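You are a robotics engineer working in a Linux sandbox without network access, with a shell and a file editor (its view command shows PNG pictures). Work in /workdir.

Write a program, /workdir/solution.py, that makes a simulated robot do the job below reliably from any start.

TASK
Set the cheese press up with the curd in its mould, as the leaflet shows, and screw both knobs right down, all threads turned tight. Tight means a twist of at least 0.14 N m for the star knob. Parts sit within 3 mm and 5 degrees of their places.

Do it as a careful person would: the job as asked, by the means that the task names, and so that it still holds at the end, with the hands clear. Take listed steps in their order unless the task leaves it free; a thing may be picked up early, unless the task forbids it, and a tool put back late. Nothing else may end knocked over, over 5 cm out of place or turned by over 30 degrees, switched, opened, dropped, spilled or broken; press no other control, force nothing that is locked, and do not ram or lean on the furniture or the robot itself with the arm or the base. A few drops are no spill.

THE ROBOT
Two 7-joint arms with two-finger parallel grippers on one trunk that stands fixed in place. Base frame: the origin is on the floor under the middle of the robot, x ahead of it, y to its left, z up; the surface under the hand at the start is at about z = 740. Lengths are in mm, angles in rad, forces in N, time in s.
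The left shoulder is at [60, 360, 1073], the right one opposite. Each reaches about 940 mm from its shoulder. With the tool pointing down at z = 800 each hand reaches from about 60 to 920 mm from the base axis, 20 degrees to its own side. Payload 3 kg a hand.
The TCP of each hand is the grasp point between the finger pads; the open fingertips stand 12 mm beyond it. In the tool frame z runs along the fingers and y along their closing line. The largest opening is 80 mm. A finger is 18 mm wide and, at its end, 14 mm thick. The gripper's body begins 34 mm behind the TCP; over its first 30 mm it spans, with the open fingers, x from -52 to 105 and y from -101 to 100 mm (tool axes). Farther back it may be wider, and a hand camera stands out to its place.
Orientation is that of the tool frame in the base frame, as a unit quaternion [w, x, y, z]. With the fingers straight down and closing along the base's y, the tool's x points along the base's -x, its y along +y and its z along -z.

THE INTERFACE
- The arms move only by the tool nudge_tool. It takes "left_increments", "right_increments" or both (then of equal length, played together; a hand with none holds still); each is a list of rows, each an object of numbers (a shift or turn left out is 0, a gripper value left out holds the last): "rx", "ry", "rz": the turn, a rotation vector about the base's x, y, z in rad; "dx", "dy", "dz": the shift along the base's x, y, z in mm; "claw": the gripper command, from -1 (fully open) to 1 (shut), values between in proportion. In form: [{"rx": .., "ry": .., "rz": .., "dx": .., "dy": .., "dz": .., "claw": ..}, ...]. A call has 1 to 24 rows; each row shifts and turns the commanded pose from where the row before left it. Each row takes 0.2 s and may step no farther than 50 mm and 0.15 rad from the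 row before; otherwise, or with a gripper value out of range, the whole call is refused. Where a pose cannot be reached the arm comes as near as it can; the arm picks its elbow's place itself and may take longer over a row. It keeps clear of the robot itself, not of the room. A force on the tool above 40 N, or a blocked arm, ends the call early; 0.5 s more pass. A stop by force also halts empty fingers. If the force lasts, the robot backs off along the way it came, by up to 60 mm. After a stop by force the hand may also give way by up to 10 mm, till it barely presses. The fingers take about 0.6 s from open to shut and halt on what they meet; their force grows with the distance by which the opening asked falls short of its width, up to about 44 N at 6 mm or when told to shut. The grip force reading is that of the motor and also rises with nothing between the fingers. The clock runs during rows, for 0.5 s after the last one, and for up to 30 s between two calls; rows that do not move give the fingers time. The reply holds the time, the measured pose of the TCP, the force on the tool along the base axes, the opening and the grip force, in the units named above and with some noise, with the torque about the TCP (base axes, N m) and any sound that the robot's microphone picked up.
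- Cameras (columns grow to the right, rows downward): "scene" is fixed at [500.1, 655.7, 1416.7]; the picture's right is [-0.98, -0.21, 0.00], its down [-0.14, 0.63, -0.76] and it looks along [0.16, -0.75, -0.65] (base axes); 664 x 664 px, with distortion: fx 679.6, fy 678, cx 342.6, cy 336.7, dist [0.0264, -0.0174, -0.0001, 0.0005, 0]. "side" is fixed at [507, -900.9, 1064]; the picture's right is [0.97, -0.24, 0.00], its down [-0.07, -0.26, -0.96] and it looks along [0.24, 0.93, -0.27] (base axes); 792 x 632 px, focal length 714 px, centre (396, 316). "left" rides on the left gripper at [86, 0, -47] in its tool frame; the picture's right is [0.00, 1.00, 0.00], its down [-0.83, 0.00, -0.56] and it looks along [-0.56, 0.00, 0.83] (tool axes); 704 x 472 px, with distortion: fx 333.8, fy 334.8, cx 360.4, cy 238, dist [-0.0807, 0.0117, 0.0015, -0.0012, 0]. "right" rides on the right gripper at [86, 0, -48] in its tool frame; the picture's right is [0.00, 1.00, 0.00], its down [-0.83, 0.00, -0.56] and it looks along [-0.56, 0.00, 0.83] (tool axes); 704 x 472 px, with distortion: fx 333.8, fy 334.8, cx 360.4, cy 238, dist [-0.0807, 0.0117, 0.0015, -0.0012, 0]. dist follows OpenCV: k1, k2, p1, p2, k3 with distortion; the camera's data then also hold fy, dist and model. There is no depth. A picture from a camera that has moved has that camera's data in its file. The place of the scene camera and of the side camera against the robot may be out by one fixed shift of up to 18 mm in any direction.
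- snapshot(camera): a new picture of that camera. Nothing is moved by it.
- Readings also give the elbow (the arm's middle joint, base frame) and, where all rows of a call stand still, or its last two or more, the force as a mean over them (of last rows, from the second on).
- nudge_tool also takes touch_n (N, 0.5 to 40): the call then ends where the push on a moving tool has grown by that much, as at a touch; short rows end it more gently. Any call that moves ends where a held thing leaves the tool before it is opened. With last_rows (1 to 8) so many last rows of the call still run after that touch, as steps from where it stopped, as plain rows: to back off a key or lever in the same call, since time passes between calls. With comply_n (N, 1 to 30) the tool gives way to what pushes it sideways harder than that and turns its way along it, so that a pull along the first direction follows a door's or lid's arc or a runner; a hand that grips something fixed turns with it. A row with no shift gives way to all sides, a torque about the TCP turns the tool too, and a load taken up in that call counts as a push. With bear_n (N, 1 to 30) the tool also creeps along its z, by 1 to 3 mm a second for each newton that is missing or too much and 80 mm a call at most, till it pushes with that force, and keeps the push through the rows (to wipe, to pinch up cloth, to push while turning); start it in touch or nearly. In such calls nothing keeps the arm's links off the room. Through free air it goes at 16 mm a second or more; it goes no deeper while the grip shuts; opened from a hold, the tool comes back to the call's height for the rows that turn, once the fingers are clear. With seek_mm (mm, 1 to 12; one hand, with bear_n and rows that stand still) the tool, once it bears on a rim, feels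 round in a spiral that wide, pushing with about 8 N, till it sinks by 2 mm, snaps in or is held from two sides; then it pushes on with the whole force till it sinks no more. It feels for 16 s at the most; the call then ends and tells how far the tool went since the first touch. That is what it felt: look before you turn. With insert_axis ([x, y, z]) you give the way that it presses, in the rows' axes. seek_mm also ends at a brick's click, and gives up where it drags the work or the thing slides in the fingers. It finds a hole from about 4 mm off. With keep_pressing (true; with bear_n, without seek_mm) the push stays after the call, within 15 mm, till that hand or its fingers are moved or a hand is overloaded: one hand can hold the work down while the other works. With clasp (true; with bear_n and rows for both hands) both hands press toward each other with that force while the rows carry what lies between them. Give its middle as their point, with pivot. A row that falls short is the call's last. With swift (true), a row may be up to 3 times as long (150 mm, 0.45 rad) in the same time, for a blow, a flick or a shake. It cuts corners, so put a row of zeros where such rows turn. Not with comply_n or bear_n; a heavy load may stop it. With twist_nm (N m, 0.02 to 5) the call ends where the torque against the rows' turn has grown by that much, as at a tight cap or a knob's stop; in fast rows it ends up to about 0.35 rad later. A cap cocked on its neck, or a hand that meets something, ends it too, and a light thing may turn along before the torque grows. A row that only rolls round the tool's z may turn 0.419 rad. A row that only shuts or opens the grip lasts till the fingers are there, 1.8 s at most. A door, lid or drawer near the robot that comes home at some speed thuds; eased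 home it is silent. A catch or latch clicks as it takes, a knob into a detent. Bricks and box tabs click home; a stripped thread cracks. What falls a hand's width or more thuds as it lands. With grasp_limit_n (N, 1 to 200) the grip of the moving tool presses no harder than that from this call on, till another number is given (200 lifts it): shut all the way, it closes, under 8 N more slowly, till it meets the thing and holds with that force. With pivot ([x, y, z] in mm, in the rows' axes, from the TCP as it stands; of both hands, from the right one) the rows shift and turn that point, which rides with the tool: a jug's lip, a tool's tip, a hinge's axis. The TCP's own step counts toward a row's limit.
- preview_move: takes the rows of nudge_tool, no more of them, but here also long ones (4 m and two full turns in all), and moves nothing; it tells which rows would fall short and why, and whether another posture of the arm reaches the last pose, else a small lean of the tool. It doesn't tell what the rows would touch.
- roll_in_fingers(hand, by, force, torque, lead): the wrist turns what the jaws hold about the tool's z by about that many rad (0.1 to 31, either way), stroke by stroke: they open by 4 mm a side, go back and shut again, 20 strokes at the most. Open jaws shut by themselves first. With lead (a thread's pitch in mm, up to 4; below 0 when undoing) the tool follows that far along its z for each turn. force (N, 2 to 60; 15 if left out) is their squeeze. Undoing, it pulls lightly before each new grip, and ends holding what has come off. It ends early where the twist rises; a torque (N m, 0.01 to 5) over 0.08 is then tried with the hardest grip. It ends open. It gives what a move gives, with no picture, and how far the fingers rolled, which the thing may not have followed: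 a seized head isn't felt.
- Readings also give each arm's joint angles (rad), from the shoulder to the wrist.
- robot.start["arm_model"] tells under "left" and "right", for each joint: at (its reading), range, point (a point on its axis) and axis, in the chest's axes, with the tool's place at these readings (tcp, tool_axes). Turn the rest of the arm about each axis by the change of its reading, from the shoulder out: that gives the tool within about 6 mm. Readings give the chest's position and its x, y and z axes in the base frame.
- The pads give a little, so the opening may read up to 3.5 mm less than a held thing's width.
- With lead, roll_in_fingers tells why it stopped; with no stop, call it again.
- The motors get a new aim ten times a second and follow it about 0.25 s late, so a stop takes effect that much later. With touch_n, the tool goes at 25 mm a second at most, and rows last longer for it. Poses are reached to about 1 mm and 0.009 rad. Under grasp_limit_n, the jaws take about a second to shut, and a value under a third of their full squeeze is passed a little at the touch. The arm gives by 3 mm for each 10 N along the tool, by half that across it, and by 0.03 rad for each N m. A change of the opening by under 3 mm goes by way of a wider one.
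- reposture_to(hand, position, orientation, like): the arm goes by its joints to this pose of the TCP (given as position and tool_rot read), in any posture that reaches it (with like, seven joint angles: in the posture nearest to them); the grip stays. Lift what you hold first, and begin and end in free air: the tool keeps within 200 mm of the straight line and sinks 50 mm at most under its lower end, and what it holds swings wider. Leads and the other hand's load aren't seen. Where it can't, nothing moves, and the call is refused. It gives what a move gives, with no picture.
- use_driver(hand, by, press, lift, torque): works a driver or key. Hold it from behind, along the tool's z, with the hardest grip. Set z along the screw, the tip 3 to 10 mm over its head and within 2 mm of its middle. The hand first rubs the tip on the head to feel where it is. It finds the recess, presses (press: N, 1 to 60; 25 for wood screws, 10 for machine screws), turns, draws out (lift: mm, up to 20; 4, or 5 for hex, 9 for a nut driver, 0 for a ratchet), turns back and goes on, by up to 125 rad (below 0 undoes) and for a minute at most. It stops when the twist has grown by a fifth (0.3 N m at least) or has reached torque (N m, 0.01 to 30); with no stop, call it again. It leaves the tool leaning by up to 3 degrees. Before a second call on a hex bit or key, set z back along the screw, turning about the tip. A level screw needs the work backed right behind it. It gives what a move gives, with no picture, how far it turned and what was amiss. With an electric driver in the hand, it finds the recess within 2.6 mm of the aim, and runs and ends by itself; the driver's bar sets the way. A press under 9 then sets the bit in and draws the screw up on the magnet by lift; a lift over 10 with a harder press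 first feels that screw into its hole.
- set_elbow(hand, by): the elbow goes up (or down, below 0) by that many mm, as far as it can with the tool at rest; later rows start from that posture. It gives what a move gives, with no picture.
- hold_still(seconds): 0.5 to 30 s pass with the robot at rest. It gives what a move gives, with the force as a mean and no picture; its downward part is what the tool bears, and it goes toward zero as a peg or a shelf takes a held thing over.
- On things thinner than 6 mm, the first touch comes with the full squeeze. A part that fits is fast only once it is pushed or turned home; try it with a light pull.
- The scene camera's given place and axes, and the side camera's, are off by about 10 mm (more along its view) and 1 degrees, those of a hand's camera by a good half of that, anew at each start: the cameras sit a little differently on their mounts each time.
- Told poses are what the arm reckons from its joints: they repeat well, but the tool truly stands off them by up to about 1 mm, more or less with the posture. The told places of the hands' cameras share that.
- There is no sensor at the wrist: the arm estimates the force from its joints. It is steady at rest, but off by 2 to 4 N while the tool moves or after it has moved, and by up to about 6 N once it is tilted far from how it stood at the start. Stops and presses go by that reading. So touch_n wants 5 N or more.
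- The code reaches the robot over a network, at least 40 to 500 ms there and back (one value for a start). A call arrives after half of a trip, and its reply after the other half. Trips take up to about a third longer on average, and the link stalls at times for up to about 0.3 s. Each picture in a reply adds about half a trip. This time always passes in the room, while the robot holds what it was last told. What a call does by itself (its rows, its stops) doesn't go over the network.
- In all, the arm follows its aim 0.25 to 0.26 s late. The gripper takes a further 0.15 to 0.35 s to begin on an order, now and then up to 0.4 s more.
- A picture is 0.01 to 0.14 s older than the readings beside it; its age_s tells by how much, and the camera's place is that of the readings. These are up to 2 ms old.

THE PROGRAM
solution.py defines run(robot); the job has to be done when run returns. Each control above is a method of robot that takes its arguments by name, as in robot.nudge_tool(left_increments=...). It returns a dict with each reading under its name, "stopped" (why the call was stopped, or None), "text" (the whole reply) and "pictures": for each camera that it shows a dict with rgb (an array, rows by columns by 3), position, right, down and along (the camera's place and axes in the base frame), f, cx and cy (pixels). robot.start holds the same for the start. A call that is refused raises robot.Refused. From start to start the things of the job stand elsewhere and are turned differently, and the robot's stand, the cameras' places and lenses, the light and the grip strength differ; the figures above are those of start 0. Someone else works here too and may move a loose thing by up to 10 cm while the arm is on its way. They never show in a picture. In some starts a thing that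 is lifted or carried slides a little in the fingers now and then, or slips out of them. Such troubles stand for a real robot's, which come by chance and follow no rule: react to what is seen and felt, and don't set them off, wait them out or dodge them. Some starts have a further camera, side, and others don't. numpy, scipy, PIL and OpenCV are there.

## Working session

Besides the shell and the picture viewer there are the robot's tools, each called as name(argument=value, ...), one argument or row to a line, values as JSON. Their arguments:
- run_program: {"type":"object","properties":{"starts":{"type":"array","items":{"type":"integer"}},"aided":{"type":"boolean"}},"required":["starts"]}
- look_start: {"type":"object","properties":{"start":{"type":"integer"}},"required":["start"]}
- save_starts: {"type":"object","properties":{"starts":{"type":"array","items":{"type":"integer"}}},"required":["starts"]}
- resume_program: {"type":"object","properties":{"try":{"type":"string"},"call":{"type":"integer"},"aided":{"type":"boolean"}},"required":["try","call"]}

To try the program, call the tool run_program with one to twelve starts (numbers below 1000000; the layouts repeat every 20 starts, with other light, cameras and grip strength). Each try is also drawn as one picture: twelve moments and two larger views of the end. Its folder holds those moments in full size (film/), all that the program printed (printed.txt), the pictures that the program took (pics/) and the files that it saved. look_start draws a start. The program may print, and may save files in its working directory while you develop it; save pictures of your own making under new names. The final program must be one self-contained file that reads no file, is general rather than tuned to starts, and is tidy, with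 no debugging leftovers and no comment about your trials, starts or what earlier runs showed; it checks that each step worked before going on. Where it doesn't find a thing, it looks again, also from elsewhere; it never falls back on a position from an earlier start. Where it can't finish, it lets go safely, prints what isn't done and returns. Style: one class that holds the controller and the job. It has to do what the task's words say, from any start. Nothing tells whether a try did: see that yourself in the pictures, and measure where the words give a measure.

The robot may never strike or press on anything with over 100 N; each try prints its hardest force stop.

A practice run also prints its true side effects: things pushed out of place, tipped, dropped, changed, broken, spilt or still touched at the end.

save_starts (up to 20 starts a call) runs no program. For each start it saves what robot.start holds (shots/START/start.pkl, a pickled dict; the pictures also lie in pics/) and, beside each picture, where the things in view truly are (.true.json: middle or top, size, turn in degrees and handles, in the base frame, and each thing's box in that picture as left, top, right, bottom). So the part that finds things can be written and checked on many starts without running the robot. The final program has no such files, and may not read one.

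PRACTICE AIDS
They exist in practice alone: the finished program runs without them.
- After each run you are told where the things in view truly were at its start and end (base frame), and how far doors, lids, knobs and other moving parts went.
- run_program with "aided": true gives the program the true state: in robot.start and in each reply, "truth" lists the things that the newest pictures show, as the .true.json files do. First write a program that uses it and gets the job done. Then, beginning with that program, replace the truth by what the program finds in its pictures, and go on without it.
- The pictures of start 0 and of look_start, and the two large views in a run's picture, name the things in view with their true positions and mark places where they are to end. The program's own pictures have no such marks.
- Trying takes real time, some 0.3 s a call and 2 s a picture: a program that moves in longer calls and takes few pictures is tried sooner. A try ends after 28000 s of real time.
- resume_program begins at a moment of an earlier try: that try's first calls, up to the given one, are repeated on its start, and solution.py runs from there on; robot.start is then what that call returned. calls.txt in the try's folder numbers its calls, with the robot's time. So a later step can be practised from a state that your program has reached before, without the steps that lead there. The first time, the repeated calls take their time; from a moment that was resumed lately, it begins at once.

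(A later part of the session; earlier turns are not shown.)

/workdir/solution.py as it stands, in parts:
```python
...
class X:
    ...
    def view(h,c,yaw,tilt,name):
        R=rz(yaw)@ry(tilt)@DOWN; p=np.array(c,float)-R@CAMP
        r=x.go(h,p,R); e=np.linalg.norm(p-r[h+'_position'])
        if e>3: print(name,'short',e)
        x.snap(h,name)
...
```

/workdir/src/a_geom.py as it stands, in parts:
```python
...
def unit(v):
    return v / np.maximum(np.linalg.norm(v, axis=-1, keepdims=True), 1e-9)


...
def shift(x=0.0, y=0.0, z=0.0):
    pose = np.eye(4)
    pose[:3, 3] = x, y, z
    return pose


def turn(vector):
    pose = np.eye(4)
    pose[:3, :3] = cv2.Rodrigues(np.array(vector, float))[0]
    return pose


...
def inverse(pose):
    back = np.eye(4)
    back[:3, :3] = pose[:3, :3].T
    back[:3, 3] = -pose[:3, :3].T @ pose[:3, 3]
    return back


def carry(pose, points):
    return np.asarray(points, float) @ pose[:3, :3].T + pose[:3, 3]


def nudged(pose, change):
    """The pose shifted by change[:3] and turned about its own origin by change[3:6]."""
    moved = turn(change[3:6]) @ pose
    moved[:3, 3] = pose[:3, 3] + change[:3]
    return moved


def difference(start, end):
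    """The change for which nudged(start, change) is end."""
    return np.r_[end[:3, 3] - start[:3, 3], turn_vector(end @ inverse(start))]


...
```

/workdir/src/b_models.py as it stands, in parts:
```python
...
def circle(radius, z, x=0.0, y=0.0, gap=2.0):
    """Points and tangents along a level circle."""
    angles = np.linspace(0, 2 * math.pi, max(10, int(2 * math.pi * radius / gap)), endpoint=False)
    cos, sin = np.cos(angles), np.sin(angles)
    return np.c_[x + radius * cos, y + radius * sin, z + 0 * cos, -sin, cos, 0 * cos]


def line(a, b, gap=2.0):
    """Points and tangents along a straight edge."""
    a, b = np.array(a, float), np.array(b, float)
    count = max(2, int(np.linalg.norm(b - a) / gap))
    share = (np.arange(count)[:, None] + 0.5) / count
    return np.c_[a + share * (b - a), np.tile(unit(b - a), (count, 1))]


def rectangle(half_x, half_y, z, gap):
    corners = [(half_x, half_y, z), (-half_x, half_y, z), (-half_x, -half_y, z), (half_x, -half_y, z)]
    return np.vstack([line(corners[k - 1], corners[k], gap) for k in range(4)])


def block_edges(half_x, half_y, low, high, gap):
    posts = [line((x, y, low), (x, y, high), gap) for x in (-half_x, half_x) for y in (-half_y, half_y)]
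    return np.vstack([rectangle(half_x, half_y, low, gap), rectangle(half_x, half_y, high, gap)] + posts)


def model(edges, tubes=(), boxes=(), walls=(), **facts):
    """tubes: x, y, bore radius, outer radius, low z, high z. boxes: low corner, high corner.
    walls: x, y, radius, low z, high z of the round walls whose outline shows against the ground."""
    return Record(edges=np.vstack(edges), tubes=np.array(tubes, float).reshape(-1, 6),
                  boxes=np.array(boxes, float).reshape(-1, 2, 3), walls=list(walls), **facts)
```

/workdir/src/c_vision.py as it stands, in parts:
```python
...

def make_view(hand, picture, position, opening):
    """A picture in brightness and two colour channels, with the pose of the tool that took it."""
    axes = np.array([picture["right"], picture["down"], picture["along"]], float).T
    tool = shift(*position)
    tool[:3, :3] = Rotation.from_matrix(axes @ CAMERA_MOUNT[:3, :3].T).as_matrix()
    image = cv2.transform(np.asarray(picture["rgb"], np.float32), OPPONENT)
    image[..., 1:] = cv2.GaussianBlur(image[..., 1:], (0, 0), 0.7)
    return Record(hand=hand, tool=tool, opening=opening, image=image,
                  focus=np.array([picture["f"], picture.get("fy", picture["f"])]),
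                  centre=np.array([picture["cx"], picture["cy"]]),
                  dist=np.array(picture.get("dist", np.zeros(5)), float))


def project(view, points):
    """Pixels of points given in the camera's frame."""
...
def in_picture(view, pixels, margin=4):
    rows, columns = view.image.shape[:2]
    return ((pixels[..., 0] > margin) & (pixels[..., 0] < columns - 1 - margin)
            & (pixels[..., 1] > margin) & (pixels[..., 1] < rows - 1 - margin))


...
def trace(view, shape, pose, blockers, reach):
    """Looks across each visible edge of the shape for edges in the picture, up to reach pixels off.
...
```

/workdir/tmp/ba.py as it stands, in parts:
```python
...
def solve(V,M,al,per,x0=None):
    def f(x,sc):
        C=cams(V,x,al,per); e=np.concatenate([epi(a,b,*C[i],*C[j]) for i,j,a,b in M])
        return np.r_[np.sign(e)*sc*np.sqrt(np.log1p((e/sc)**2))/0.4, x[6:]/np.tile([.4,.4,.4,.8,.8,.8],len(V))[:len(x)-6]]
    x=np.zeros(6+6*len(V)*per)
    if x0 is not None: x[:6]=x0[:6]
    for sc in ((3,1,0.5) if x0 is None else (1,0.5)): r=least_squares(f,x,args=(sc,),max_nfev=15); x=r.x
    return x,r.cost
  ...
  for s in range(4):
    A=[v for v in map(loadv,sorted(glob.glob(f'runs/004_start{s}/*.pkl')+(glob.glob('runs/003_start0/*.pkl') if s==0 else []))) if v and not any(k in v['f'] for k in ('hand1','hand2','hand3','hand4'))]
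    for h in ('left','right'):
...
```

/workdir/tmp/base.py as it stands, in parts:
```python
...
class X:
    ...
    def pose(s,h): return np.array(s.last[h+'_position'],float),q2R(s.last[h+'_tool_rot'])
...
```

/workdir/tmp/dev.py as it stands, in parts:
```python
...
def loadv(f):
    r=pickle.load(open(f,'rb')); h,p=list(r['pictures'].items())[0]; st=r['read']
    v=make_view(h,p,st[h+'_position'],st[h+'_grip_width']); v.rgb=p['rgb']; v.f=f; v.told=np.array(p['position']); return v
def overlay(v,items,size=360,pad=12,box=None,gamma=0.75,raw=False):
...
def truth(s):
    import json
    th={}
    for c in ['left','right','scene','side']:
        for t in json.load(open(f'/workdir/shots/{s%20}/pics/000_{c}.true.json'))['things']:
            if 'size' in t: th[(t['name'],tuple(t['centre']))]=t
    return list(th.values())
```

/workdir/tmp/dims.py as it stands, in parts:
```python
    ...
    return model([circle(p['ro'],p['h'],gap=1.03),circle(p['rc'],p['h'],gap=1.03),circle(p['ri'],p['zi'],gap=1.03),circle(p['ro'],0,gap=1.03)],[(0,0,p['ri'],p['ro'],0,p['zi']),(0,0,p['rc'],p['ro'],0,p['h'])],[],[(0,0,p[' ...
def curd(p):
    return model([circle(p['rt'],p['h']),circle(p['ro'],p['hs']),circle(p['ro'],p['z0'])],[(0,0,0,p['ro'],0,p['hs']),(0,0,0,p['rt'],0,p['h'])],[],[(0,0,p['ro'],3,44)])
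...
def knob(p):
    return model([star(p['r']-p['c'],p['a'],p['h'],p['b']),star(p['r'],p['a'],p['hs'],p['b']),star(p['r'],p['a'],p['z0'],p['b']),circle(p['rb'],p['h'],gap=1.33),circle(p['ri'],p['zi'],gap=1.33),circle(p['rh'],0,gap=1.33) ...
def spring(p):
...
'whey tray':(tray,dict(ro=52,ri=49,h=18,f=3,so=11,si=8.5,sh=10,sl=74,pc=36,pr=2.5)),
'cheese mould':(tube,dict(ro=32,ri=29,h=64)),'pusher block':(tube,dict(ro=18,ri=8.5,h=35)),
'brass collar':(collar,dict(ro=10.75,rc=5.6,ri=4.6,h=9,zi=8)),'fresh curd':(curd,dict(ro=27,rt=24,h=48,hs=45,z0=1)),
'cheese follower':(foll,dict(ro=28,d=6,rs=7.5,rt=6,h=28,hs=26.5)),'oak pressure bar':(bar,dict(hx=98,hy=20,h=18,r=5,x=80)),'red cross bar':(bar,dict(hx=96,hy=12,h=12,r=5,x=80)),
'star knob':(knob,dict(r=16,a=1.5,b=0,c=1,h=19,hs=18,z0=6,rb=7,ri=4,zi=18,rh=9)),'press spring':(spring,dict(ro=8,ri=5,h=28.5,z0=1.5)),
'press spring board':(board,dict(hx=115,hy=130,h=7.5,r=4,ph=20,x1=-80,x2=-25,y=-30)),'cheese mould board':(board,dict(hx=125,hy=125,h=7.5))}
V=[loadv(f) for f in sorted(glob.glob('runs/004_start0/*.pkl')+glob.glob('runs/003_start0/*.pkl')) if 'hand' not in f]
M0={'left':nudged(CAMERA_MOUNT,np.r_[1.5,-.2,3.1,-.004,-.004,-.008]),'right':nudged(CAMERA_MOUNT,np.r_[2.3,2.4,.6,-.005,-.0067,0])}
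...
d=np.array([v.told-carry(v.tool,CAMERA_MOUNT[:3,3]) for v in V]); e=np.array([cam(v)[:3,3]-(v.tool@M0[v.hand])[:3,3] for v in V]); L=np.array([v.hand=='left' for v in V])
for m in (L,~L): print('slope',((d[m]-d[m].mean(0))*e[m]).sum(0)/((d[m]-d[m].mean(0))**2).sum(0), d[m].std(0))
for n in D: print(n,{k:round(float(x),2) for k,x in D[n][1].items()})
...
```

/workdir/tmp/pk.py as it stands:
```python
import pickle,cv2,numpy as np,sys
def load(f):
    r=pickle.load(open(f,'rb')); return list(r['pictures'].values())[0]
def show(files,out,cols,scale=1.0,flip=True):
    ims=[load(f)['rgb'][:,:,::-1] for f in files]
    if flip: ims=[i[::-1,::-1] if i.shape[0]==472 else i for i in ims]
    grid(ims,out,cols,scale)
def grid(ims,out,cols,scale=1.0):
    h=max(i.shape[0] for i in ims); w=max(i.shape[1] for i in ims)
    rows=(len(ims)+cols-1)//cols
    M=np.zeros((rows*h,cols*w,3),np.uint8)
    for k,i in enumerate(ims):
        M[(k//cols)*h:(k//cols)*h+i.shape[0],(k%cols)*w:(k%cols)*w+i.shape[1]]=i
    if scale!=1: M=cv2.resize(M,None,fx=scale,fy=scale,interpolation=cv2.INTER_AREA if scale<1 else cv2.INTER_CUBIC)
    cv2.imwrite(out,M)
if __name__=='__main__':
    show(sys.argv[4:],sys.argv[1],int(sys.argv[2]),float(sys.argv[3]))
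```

View /workdir/tmp/m1.png

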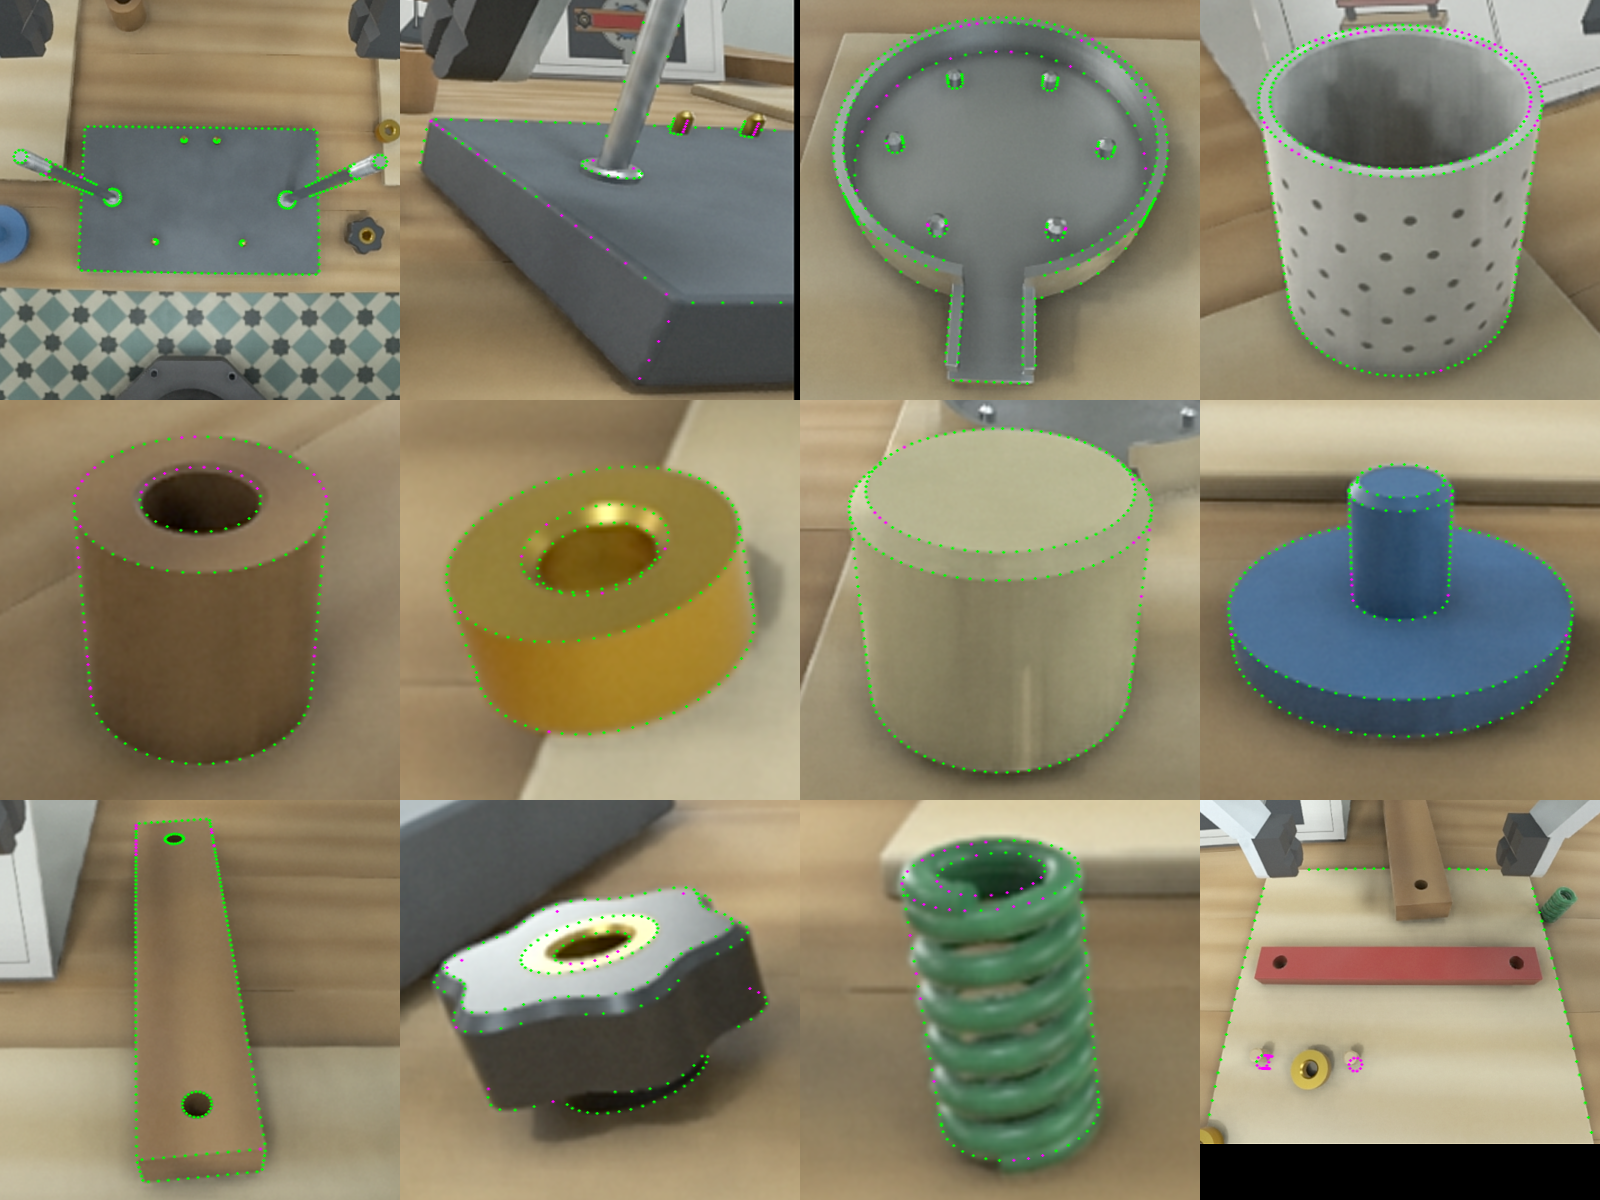

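```bash
cd /workdir
python3 - <<'E'
s=open('src/c_vision.py').read()
s=s.replace('def make_view(hand, picture, position, opening):','def make_view(hand, picture, opening):')
s=s.replace('''    tool = shift(*position)
    tool[:3, :3] = Rotation.from_matrix(axes @ CAMERA_MOUNT[:3, :3].T).as_matrix()
''','''    camera = shift(*picture["position"])
    camera[:3, :3] = Rotation.from_matrix(axes).as_matrix()
''').replace('tool=tool, opening','tool=camera @ inverse(CAMERA_MOUNT), opening')
open('src/c_vision.py','w').write(s)
s=open('tmp/dev.py').read()
s=s.replace("make_view(h,p,st[h+'_position'],st","make_view(h,p,st")
open('tmp/dev.py','w').write(s)
s=open('tmp/dims.py').read()
s=s.replace("r=16,a=1.5,","r=16.4,a=-1.5,").replace("math.cos(k*math.pi/3),13.5*math.sin(k*math.pi/3)","math.cos((k+.5)*math.pi/3),13.5*math.sin((k+.5)*math.pi/3)").replace("for m in (L,~L): print('slope'","for m in (): print('slope'")
s=s.replace("'pusher block':(tube,dict(ro=18,ri=8.5,h=35))","'pusher block':(collar2,dict(ro=18,rc=9.5,ri=8.5,h=35,zi=34))").replace("def curd(p):","""def collar2(p):
    return model([circle(p['ro'],p['h'],gap=1.53),circle(p['rc'],p['h'],gap=1.53),circle(p['ri'],p['zi'],gap=1.53),circle(p['ro'],0,gap=1.53)],[(0,0,p['ri'],p['ro'],0,p['zi']),(0,0,p['rc'],p['ro'],0,p['h'])],[],[(0,0,p['ro'],0.1,34.8)])
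def curd(p):""")
open('tmp/dims.py','w').write(s)
E
python3 tmp/dims.py | cut -c1-900
```

```text
left [ 1.901 -0.149  2.651 -3.176 -3.256 -7.847]
right [ 1.661  3.034  0.801 -3.657 -6.005  1.984]
view err [0.175 0.209 0.188 0.503 0.578 0.619]
cheese press base {'hx': 109.81, 'hy': 67.15, 'he': 21.99, 'h': 22.57, 'rod': 80.01, 'rr': 3.9, 'rt': 3.93, 'tr': 2.99, 'top': 204.9, 'th': 179.35, 'wr': 7.81, 'wz': 24.87, 'px': 15.06, 'py': 54.67, 'qx': 39.67, 'qy': 39.61, 'pr': 2.88}
whey tray {'ro': 51.97, 'ri': 48.92, 'h': 17.06, 'f': 2.93, 'so': 11.05, 'si': 7.95, 'sh': 9.98, 'sl': 74.02, 'pc': 35.47, 'pr': 2.73}
cheese mould {'ro': 31.98, 'ri': 29.13, 'h': 63.94}
pusher block {'ro': 17.8, 'rc': 8.55, 'ri': 8.47, 'h': 34.94, 'zi': 34.14}
brass collar {'ro': 10.96, 'rc': 5.52, 'ri': 4.54, 'h': 8.93, 'zi': 7.82}
fresh curd {'ro': 27.13, 'rt': 23.93, 'h': 48.01, 'hs': 44.98, 'z0': 1.15}
cheese follower {'ro': 27.98, 'd': 6.42, 'rs': 7.91, 'rt': 6.73, 'h': 26.53, 'hs': 24.86}
oak pressure bar {'hx': 97.69, 'hy': 20.02, 'h': 17.62, 'r': 4.85, 'x': 79.77}
red cross bar {'hx': 95.89, 'hy': 11.89, 'h': 11.56, 'r': 4.92, 'x': 80.24}
star knob {'r': 16.49, 'a': -1.44, 'b': 0.04, 'c': 1.52, 'h': 18.78, 'hs': 17.14, 'z0': 7.19, 'rb': 7.56, 'ri': 4.27, 'zi': 18.0, 'rh': 8.66}
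press spring {'ro': 7.8, 'ri': 4.8, 'h': 28.49, 'z0': 2.81}
press spring board {'hx': 114.86, 'hy': 129.78, 'h': 7.82, 'r': 3.46, 'ph': 19.6, 'x1': -79.13, 'x2': -24.67, 'y': -29.8}
cheese mould board {'hx': 124.76, 'hy': 124.67, 'h': 7.62}
cheese press base [603.4 -17.8 741.4] 89.7; whey tray [810.8 290.7 749.2] -91.7; cheese mould [858.6 149.3 748.4] 25.6; fresh curd [676.7 321.8 748.4] -92.7; cheese follower [568.6 177.7 742. ] -91.1; pusher block [797.7  58.1 740.3] -49.6; oak pressure bar [ 922.9 -323.9  745.8] -174.7; red cross bar [ 785.8 -314.2  748.2] -90.0; press spring [ 836.9 -439.7  739.3] -114.8; brass collar [ 672.7 -202.   748.3] -93.5; press spring [ 565.9 -229.3  740.2] 175.1; brass collar [ 718.7 -262.1  748.2] 155.9; star knob [ 570.8 -174.7  740.5] -162.9; press spring board [ 750.6 -314.1  739.6] -90.1; cheese mould board [749.2 237.5 739.9] -91.7; 
```

```bash
cd /workdir
python3 - <<'E'
s=open('src/c_vision.py').read()
s=s.replace('def make_view(hand, picture, opening):','def make_view(hand, picture, position, opening):')
s=s.replace('''    camera = shift(*picture["position"])
    camera[:3, :3] = Rotation.from_matrix(axes).as_matrix()
''','''    tool = shift(*position)
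    tool[:3, :3] = Rotation.from_matrix(axes @ CAMERA_MOUNT[:3, :3].T).as_matrix()
''').replace('tool=camera @ inverse(CAMERA_MOUNT), opening','tool=tool, opening')
open('src/c_vision.py','w').write(s)
s=open('tmp/dev.py').read()
s=s.replace("make_view(h,p,st","make_view(h,p,st[h+'_position'],st")
open('tmp/dev.py','w').write(s)
E
cat >> src/b_models.py <<'E'


def star(radius, z):
    angles = np.linspace(0, 2 * math.pi, 60, endpoint=False)
    reach = radius + 1.45 * np.cos(6 * angles)
    points = np.c_[reach * np.cos(angles), reach * np.sin(angles), z + 0 * angles]
    return np.c_[points, unit(np.roll(points, -1, 0) - np.roll(points, 1, 0))]


def six_around(radius):
    return [(radius * math.cos(k * math.pi / 3), radius * math.sin(k * math.pi / 3)) for k in range(6)]


def beside_spout(edges):
    return edges[(edges[:, 1] > 0) | (np.abs(edges[:, 0]) > 12)]


def bar_model(half_x, half_y, height):
    return model([block_edges(half_x, half_y, 0, height, 4.0)]
                 + [circle(4.9, z, x, gap=1.3) for x in RODS for z in (0, height)],
                 boxes=[((-half_x, -half_y, 0), (half_x, half_y, height))], height=height, radius=100.0)


def board_model(half_x, half_y, pegs=()):
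    return model([rectangle(half_x, half_y, 7.7, 8.0)] + [circle(3.6, 19.6, x, y) for x, y in pegs],
                 [(x, y, 0, 3.6, 8, 20) for x, y in pegs], [((-half_x, -half_y, 0), (half_x, half_y, 7.7))],
                 height=8.0, radius=175.0)


RODS, ROD_TOP, DECK = (-80.0, 80.0), 205.5, 22.5
BASE_PINS = [(-15, -55), (15, -55), (-39.7, 39.7), (39.7, 39.7)]

# Each origin is the middle of the underside. The tray's spout and the base's close pins lie along -y.
SHAPES = {
    "base": model(
        [rectangle(109.8, 67.2, 22.2, 6.0)] + [circle(2.9, DECK, x, y) for x, y in BASE_PINS]
        + [circle(r, z, x) for x in RODS for r, z in ((3.0, 205.3), (3.9, 179.7), (7.8, 25.2))],
        [(x, 0, 0, r, DECK, z) for x in RODS for r, z in ((3.9, 203.8), (3.0, 205.3), (7.8, 25.2))]
        + [(x, y, 0, 2.9, DECK, 30.5) for x, y in BASE_PINS], [((-109.8, -67.2, 0), (109.8, 67.2, 22.2))],
        [(x, 0, 3.9, low, high) for x in RODS for low, high in ((30, 179), (181, 203))],
        height=DECK, radius=130.0),
    "tray": model(
        [beside_spout(circle(r, z, gap=gap)) for r, z, gap in ((52, 17.1, 3), (48.9, 17.1, 3), (52, 0, 6), (48.9, 3, 8))]
        + [line((x, -53, 10), (x, -72, 10)) for x in (-11, -8, 8, 11)] + [line((-10.5, -74, 3), (10.5, -74, 3))]
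        + [circle(2.7, 3, x, y)[::2] for x, y in six_around(35.5)],
        [(0, 0, 48.9, 52, 0, 17.1), (0, 0, 0, 52, 0, 3)] + [(x, y, 0, 2.7, 0, 9.5) for x, y in six_around(35.5)],
        [((-11, -74, 0), (11, -50, 3)), ((-11, -72, 0), (-8, -50, 10)), ((8, -72, 0), (11, -50, 10))],
        [(0, 0, 52, 0, 17)], height=17.1, radius=75.0),
    "mould": model([circle(r, z) for r in (32, 29.3) for z in (0, 64)], [(0, 0, 29.3, 32, 0, 64)],
                   walls=[(0, 0, 32, 0, 64)], height=64.0, radius=32.0),
    "curd": model([circle(24, 48), circle(27.1, 45), circle(27.1, 1.2)],
                  [(0, 0, 0, 27.1, 0, 45), (0, 0, 0, 24, 0, 48)], walls=[(0, 0, 27.1, 2, 45)], height=48.0, radius=27.0),
    "follower": model([circle(28, 7.4), circle(28, 1), circle(6.7, 27.6), circle(7.9, 26), circle(7.9, 7.4)],
                      [(0, 0, 0, 28, 0.9, 7.4), (0, 0, 0, 7.9, 0, 26), (0, 0, 0, 6.7, 0, 27.6)],
                      walls=[(0, 0, 28, 1, 7.4), (0, 0, 7.9, 8, 26)], height=27.6, radius=28.0),
    "pusher": model([circle(r, z, gap=1.5) for r, z in ((17.8, 35), (8.5, 34.3), (17.8, 0), (8.5, 0.7))],
                    [(0, 0, 8.5, 17.8, 0.7, 34.3), (0, 0, 9.3, 17.8, 0, 35)], walls=[(0, 0, 17.8, 0, 35)],
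                    height=35.0, radius=18.0),
    "oak bar": bar_model(97.7, 20.0, 17.7),
    "spring": model([circle(r, z, gap=1.3) for r, z in ((7.8, 28), (4.8, 28), (7.8, 2), (4.8, 2))],
                    [(0, 0, 4.8, 7.8, 2, 28)], walls=[(0, 0, 7.8, 2, 28)], height=30.0, radius=8.0),
    "red bar": bar_model(95.9, 11.9, 11.7),
    "collar": model([circle(r, z, gap=1.0) for r, low in ((11, 0), (5.5, 0), (4.5, 1.1)) for z in (low, 9 - low)],
                    [(0, 0, 4.5, 11, 1.1, 7.9), (0, 0, 5.5, 11, 0, 9)], walls=[(0, 0, 11, 0, 9)],
                    height=9.0, radius=11.0),
    "knob": model([star(15, 18.8), star(16.5, 17.2), star(16.5, 7.2)]
                  + [circle(r, z, gap=1.3) for r, z in ((7.55, 18.8), (4.25, 18), (8.7, 0))],
                  [(0, 0, 5.2, 15, 7.2, 18.4), (0, 0, 4.25, 8.7, 0, 18)]
                  + [(x, y, 0, 5, 7.2, 17.2) for x, y in six_around(12.9)],
                  walls=[(0, 0, 8.7, 0, 7)], height=18.8, radius=18.0),
    "square board": board_model(124.8, 124.8),
    "peg board": board_model(114.9, 129.8, [(-80, -30), (-25, -30)]),
}
E
cat > tmp/fing.py <<'E'
from dev import *
from scipy.spatial import cKDTree
NAME={'cheese press base':'base','whey tray':'tray','cheese mould':'mould','fresh curd':'curd','cheese follower':'follower','pusher block':'pusher','oak pressure bar':'oak bar','press spring':'spring','red cross bar':'red bar','brass collar':'collar','star knob':'knob','cheese mould board':'square board','press spring board':'peg board'}
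def tposes(s):
    return [(NAME[t['name']],shift(*t['centre'])@turn(Z*(t['yaw']+30*('knob' in t['name']))*DEG)@shift(0,11 if 'tray' in t['name'] else 0,-t['size'][2]/2),t['tilt']) for t in truth(s) if t['name'] in NAME]
if __name__=='__main__':
  M0,E0,P0=pickle.load(open('tmp/dims.pkl','rb'))
  ims=[]
  for f in ['runs/004_start0/left3.pkl','runs/004_start0/left4.pkl']:
    v=loadv(f); print(v.opening); w=v.opening/2; a=8.75
    ed=[]
    for s in(1,-1):
        for A,B in [((a,9.6,-7),(a,9.6,8)),((a,8.6,-7),(-a,8.6,-7)),((-a,.3,-7),(-a,8,-7)),((a-1,.5,11),(a-1,9,11)),((-a,0,-7),(-a,0,0)),((a,0,-7),(a,9,-7))]:
            ed.append(line((A[0],s*(w+A[1]),A[2]),(B[0],s*(w+B[1]),B[2]),1))
    sh=model(ed); C=inverse(nudged(CAMERA_MOUNT,np.r_[1.475,-0.029,2.441,-.0033,-.003,-.0078]))
    for s in(1,-1):
        c=project(v,carry(C,[0,s*(w+6),0])); ims.append(overlay(v,[(sh,C,[])],600,box=(c[0],c[1],130),gamma=.6))
  grid(ims,'tmp/m1.png',2)
E
python3 tmp/fing.py
```

```text
80.0
16.5
```

View /workdir/tmp/m1.png

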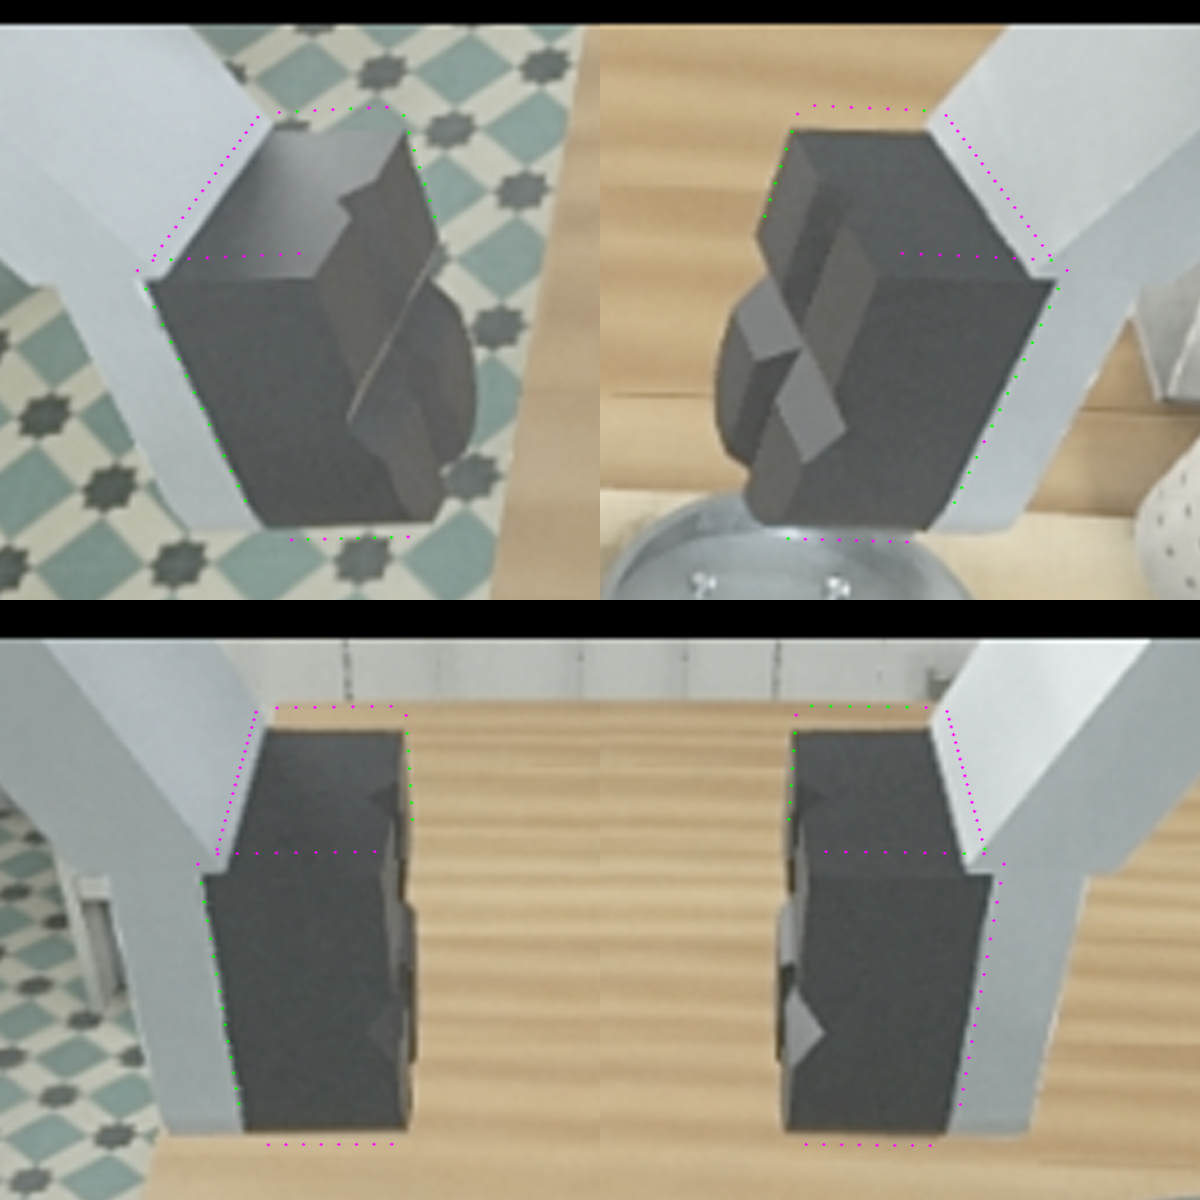

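```bash
cd /workdir; cat > tmp/fing2.py <<'E'
from fing import *
def pads(p,w):
    a=8.75; ed=[]; z0=p['z0']
    for s in(1,-1):
        for A,B in [((a,p['t1'],-4.5),(a,p['t2'],7.5)),((a-1,p['t3'],z0),(-a+1,p['t3'],z0)),((-a,1,z0),(-a,7.5,z0)),((p['tx'],1,p['tz']),(p['tx'],8.5,p['tz'])),((-a,p['t0'],-4.5),(-a,p['t0'],0))][:5 if w>60 else 4]:
            ed.append(line((A[0],s*(w/2+A[1]),A[2]),(B[0],s*(w/2+B[1]),B[2]),1.013))
    return model(ed)
p=dict(z0=-5.6,t1=9.4,t2=9.4,t3=8.4,tx=7.3,tz=10.4,t0=0)
def fingers(w): return model([circle(1,0)],[],[((-9,w/2,-6),(9,w/2+14,12)),((-9,-w/2-14,-6),(9,-w/2,12)),((-11,w/2+8,-36),(11,w/2+27,-5)),((-11,-w/2-27,-36),(11,-w/2-8,-5))])
C=[]
for s in range(4):
    V=[loadv(f) for f in sorted(glob.glob(f'runs/004_start{s}/*.pkl')+(glob.glob('runs/003_start0/*.pkl') if s==0 else [])) if 'hand' not in f]
    for h in('left','right'):
        W=[v for v in V if v.hand==h]; W4=[v for v in W if 'left' in v.f or 'right' in v.f]
        S=[Record(view=v,shape=pads(p,v.opening),pose=lambda x:inverse(nudged(CAMERA_MOUNT,x)),blockers=[],depends=range(6)) for v in W4]
        x,q=fit(S,[4,4,4,.006,.006,.006],34); M=nudged(CAMERA_MOUNT,x); print(s,h,x*[1,1,1,1e3,1e3,1e3],round(q,2))
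        for v in W: v.e=np.zeros(6)
        C.append(Record(s=s,h=h,W=W,M=M,P=[[n,T,T.copy()] for n,T,t in tposes(s) if t==0 and n not in('spring',)]))
for it,wid in enumerate([3,2,2,1.5,1.2,1,.8,.7,.6,.6]):
    K=list(p); HP=np.eye(len(K))/1.0; gP=np.zeros(len(K)); keep=[]
    for c in C:
        V=c.W; o1=6; o2=o1+6*len(V); o3=o2+6*len(c.P); N=o3+len(K); H=np.zeros((N,N)); g=np.zeros(N)
        cam=lambda v,m=None,e=None: nudged(v.tool,v.e if e is None else e)@(c.M if m is None else m)
        for a,v in enumerate(V):
            for i,(n,T,_) in enumerate(c.P+[['pad',None,None]]):
                sh=pads(p,v.opening) if n=='pad' else SHAPES[n]; pose=inverse(c.M) if n=='pad' else inverse(cam(v))@T
                if np.linalg.norm(pose[:3,3])>520 or pose[2,3]<0: continue
                t=trace(v,sh,pose,[] if n=='pad' else [(fingers(v.opening),inverse(c.M))],7 if it<4 else 4)
                if t is None: continue
                cols=[];J=[]
                def add(cc,ps,pts,h=1e-4): cols.append(cc); J.append(((project(v,carry(ps,pts))-t.pixels)*t.normals).sum(1)/h)
                for k in range(6):
                    d=np.eye(6)[k]*1e-4
                    if n=='pad': add(k,inverse(nudged(c.M,d)),t.points)
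                    else: add(k,inverse(cam(v,m=nudged(c.M,d)))@T,t.points); add(o1+6*a+k,inverse(cam(v,e=v.e+d))@T,t.points); add(o2+6*i+k,inverse(cam(v))@nudged(T,d),t.points)
                if n=='pad':
                    idx=cKDTree(sh.edges[:,:3]).query(t.points)[1]
                    for k in K: add(o3+K.index(k),pose,pads({**p,k:p[k]+1e-4},v.opening).edges[idx,:3])
                J=np.array(J).T; m=t.strength*np.exp(-.5*(t.places/wid)**2); w=m/(m.sum(1,keepdims=True)+.15)/.3*min(1,60/len(J))*(0.3 if v.opening<60 and n=='pad' else 1)
                H[np.ix_(cols,cols)]+=J.T@(J*w.sum(1,keepdims=True)); g[cols]+=J.T@(w*t.places).sum(1)
        sg=np.r_[[30,30,30,.1,.1,.1],np.tile([.3,.3,.3,.0008,.0008,.0008],len(V)),np.tile([1.2,1.2,1.2,1e-5,1e-5,.02],len(c.P))]
        cur=np.r_[np.zeros(6),np.concatenate([v.e for v in V]),np.concatenate([difference(T0,T) for n,T,T0 in c.P])]
        A=np.linalg.inv(H[:o3,:o3]+np.diag(sg**-2)); b=g[:o3]-cur/sg**2; B=H[:o3,o3:]
        HP+=H[o3:,o3:]-B.T@A@B; gP+=g[o3:]-B.T@A@b; keep.append((A,b,B,o1,o2))
    y=np.linalg.solve(HP,gP)
    for j,k in enumerate(K): p[k]+=y[j]
    for c,(A,b,B,o1,o2) in zip(C,keep):
        x=A@(b-B@y); c.M=nudged(c.M,x[:6])
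        for a,v in enumerate(c.W): v.e=v.e+x[o1+6*a:o1+6*a+6]
        for i in range(len(c.P)): c.P[i][1]=nudged(c.P[i][1],x[o2+6*i:o2+6*i+6])
print({k:round(float(x),2) for k,x in p.items()},np.sqrt(np.diag(np.linalg.inv(HP))))
for c in C: print(c.s,c.h,difference(CAMERA_MOUNT,c.M)*[1,1,1,1e3,1e3,1e3],np.median([difference(T0,T)[:3] for n,T,T0 in c.P if abs(difference(T0,T)[:3]).sum()>.05],0))
pickle.dump({(c.s,c.h):c.M for c in C},open('tmp/mounts.pkl','wb'))
E
time python3 tmp/fing2.py
```

```text
0 left [ 0.934 -0.287  2.005 -2.849  4.223 -8.862] 0.84
0 right [ 1.317  2.322  0.155 -4.698 -0.458  2.159] 0.89
1 left [-4.628  1.675 -7.02   8.394  7.987 -1.021] 0.9
1 right [ 5.791 -3.211  2.556 -8.09   4.845  7.585] 0.86
2 left [-8.05  -2.156 -0.305  5.701 -1.337  8.683] 0.87
2 right [-1.294 -3.389 -0.397 -5.542  7.647 10.21 ] 0.89
3 left [ 0.093  1.207  1.524  3.725  3.174 -6.15 ] 0.84
3 right [ 6.107  2.175 -5.556 -7.446  2.034  5.485] 0.89
{'z0': -5.66, 't1': 9.22, 't2': 9.17, 't3': 8.26, 'tx': 6.34, 'tz': 11.24, 't0': -0.13} [0.115 0.028 0.028 0.021 0.192 0.18  0.02 ]
0 left [ 1.087 -0.188  2.782 -2.592 -3.309 -8.06 ] [ 0.116 -0.483 -0.705]
0 right [ 1.381  2.339  0.761 -4.473 -6.042  2.136] [-0.079  0.352  0.227]
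1 left [-4.657  1.412 -6.595  6.979  4.234 -2.641] [ 0.298 -0.158  0.247]
1 right [ 5.936 -3.451  3.376 -9.115 -2.664  5.797] [-0.033  0.463  0.196]
2 left [-8.095 -2.656  0.102  3.396 -5.065  4.972] [ 0.368 -0.132  0.307]
2 right [-1.224 -3.511  0.201 -5.869  2.     9.046] [ 0.124 -0.04  -0.252]
3 left [ 0.158  0.786  2.111  2.061 -2.313 -9.218] [ 0.279 -0.119  0.01 ]
3 right [ 6.283  1.891 -4.745 -8.538 -5.296  3.485] [ 0.485 -0.18   0.073]
real	0m13.331s
user	0m19.741s
sys	0m0.347s
```

```bash
cd /workdir
cat >> src/b_models.py <<'E'


def pad_marks(opening):
    """The edges of the dark finger pads, in the tool's frame."""
    marks = [((8.75, 9.2, -4.5), (8.75, 9.2, 7.5)), ((7.75, 8.26, -5.66), (-7.75, 8.26, -5.66)),
             ((-8.75, 1, -5.66), (-8.75, 7.5, -5.66)), ((6.34, 1, 11.24), (6.34, 8.5, 11.24)),
             ((-8.75, -0.13, -4.5), (-8.75, -0.13, 0))]
    return model([line(*[(x, side * (opening / 2 + y), z) for x, y, z in mark], gap=1.0)
                  for side in (-1, 1) for mark in marks])


def fingers(opening):
    """The two fingers as boxes in the tool's frame."""
    boxes = []
    for side, (half, inner, outer, back, front) in itertools.product((-1, 1), (
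            (8.8, 0, 14, -5.7, 9.5), (6.8, 0, 14, 9.5, 12.2), (9.5, 8, 21, -14, -5.7), (10.5, 13, 27, -34, -14))):
        near, far = sorted((side * (opening / 2 + inner), side * (opening / 2 + outer)))
        boxes.append(((-half, near, back), (half, far, front)))
    return Record(tubes=np.zeros((0, 6)), boxes=np.array(boxes))
E
cat > tmp/z.py <<'E'
from fing import *
M=pickle.load(open('tmp/mounts.pkl','rb'))
from scipy.optimize import least_squares
r=pickle.load(open('runs/002_start0/leaf0.pkl','rb')); v=make_view('left',r['pictures']['left'],[779.3,-50.2,1079.4],80)
C=inverse(v.tool@M[0,'left']); U=np.array([(324,210),(945,212),(968,676),(299,676)])/1.8
def f(x):
    x0,y0,w,l,a=x; P=np.array([(x0,y0-w,742),(x0,y0+w,742),(x0+l*math.cos(a),y0+w,742+l*math.sin(a)),(x0+l*math.cos(a),y0-w,742+l*math.sin(a))])
    return np.r_[(project(v,carry(C,P))-U).ravel(),(x0+l/2*math.cos(a)-1014),742+l/2*math.sin(a)-873]
q=least_squares(f,[930,-54,175,300,1.]); print(q.x,q.fun)
import collections; S=collections.defaultdict(list)
for s in range(4):
  for h in('left','right'):
    V=[loadv(f'runs/004_start{s}/{h}{k}.pkl') for k in range(4)]
    def col(v,P):
        u=project(v,carry(inverse(v.tool@M[s,h]),P)); ok=in_picture(v,u)&(u[:,1]<335); u=u[ok].round().astype(int)
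        c=np.log(v.rgb[u[:,1],u[:,0]]+6.); return np.c_[c.mean(1),c[:,0]-c[:,1],c[:,1]-c[:,2]]
    G=np.array([(x,y,740) for x in range(550,930,10) for y in range(-600,400,10)])
    a=[col(v,G) for v in V]; a=[c[(c[:,1]>.12)&(c[:,2]>.15)] for c in a]; ref=np.median(np.vstack(a),0); print(s,h,ref,np.array([np.median(c,0)-ref for c in a]).std(0))
    for n,T,t in tposes(s):
        r={'knob':11,'collar':8,'spring':6.3,'pusher':13,'mould':30.6,'follower':18,'curd':14,'tray':20,'base':50}.get(n,8 if 'bar' in n else 100); z={'follower':7.4,'tray':3,'spring':29}.get(n,SHAPES[n].height)
        for v in V:
            c=col(v,carry(T,circle(r,z)[:,:3]))
            if len(c)>8 and np.linalg.norm(v.tool[:3,3]-T[:3,3])<430: S[n].append(np.median(c,0)-ref)
for n in S: print(n.ljust(13),len(S[n]),np.percentile(S[n],[8,50,92],axis=0).T.round(2).tolist())
E
python3 tmp/z.py
```

```text
[924.251 -53.732 218.01  309.954   1.001] [-3.148  2.86   3.947  5.023 -3.989  0.991  3.069  1.193 -6.153 -0.503]
0 left [4.797 0.18  0.357] [0.071 0.003 0.005]
0 right [4.867 0.167 0.349] [0.07  0.003 0.003]
1 left [4.801 0.195 0.357] [0.08  0.002 0.004]
1 right [4.816 0.199 0.354] [0.022 0.003 0.009]
2 left [4.997 0.166 0.338] [0.084 0.005 0.004]
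2 right [4.859 0.169 0.355] [0.015 0.001 0.007]
3 left [5.015 0.158 0.366] [0.075 0.006 0.004]
3 right [4.641 0.217 0.397] [0.05  0.003 0.007]
base          17 [[-0.44, -0.29, -0.18], [-0.3, -0.29, -0.27], [-0.42, -0.4, -0.39]]
tray          10 [[-0.13, 0.07, 0.14], [-0.26, -0.25, -0.24], [-0.36, -0.34, -0.32]]
mould         15 [[0.37, 0.56, 0.7], [-0.22, -0.21, -0.18], [-0.35, -0.33, -0.32]]
curd          13 [[0.3, 0.41, 0.59], [-0.17, -0.17, -0.16], [-0.13, -0.11, -0.1]]
follower      16 [[-0.08, 0.07, 0.14], [-0.67, -0.63, -0.56], [-0.7, -0.68, -0.65]]
pusher        15 [[-0.08, -0.03, 0.04], [0.02, 0.05, 0.07], [-0.04, 0.01, 0.05]]
collar        25 [[-0.56, -0.35, -0.03], [-0.02, 0.01, 0.02], [0.56, 0.62, 0.67]]
spring        26 [[-0.28, -0.19, -0.07], [-0.72, -0.63, -0.55], [-0.03, 0.0, 0.03]]
knob          27 [[-0.79, -0.65, -0.3], [-0.27, -0.26, -0.24], [-0.39, -0.38, -0.36]]
square board  15 [[0.11, 0.22, 0.42], [-0.12, -0.11, -0.11], [-0.14, -0.12, -0.1]]
oak bar       6 [[-0.33, -0.27, -0.13], [0.05, 0.06, 0.07], [0.04, 0.04, 0.06]]
red bar       12 [[-0.54, -0.43, -0.3], [0.62, 0.66, 0.68], [-0.28, -0.27, -0.26]]
peg board     11 [[0.1, 0.16, 0.33], [-0.11, -0.1, -0.09], [-0.13, -0.12, -0.11]]
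```

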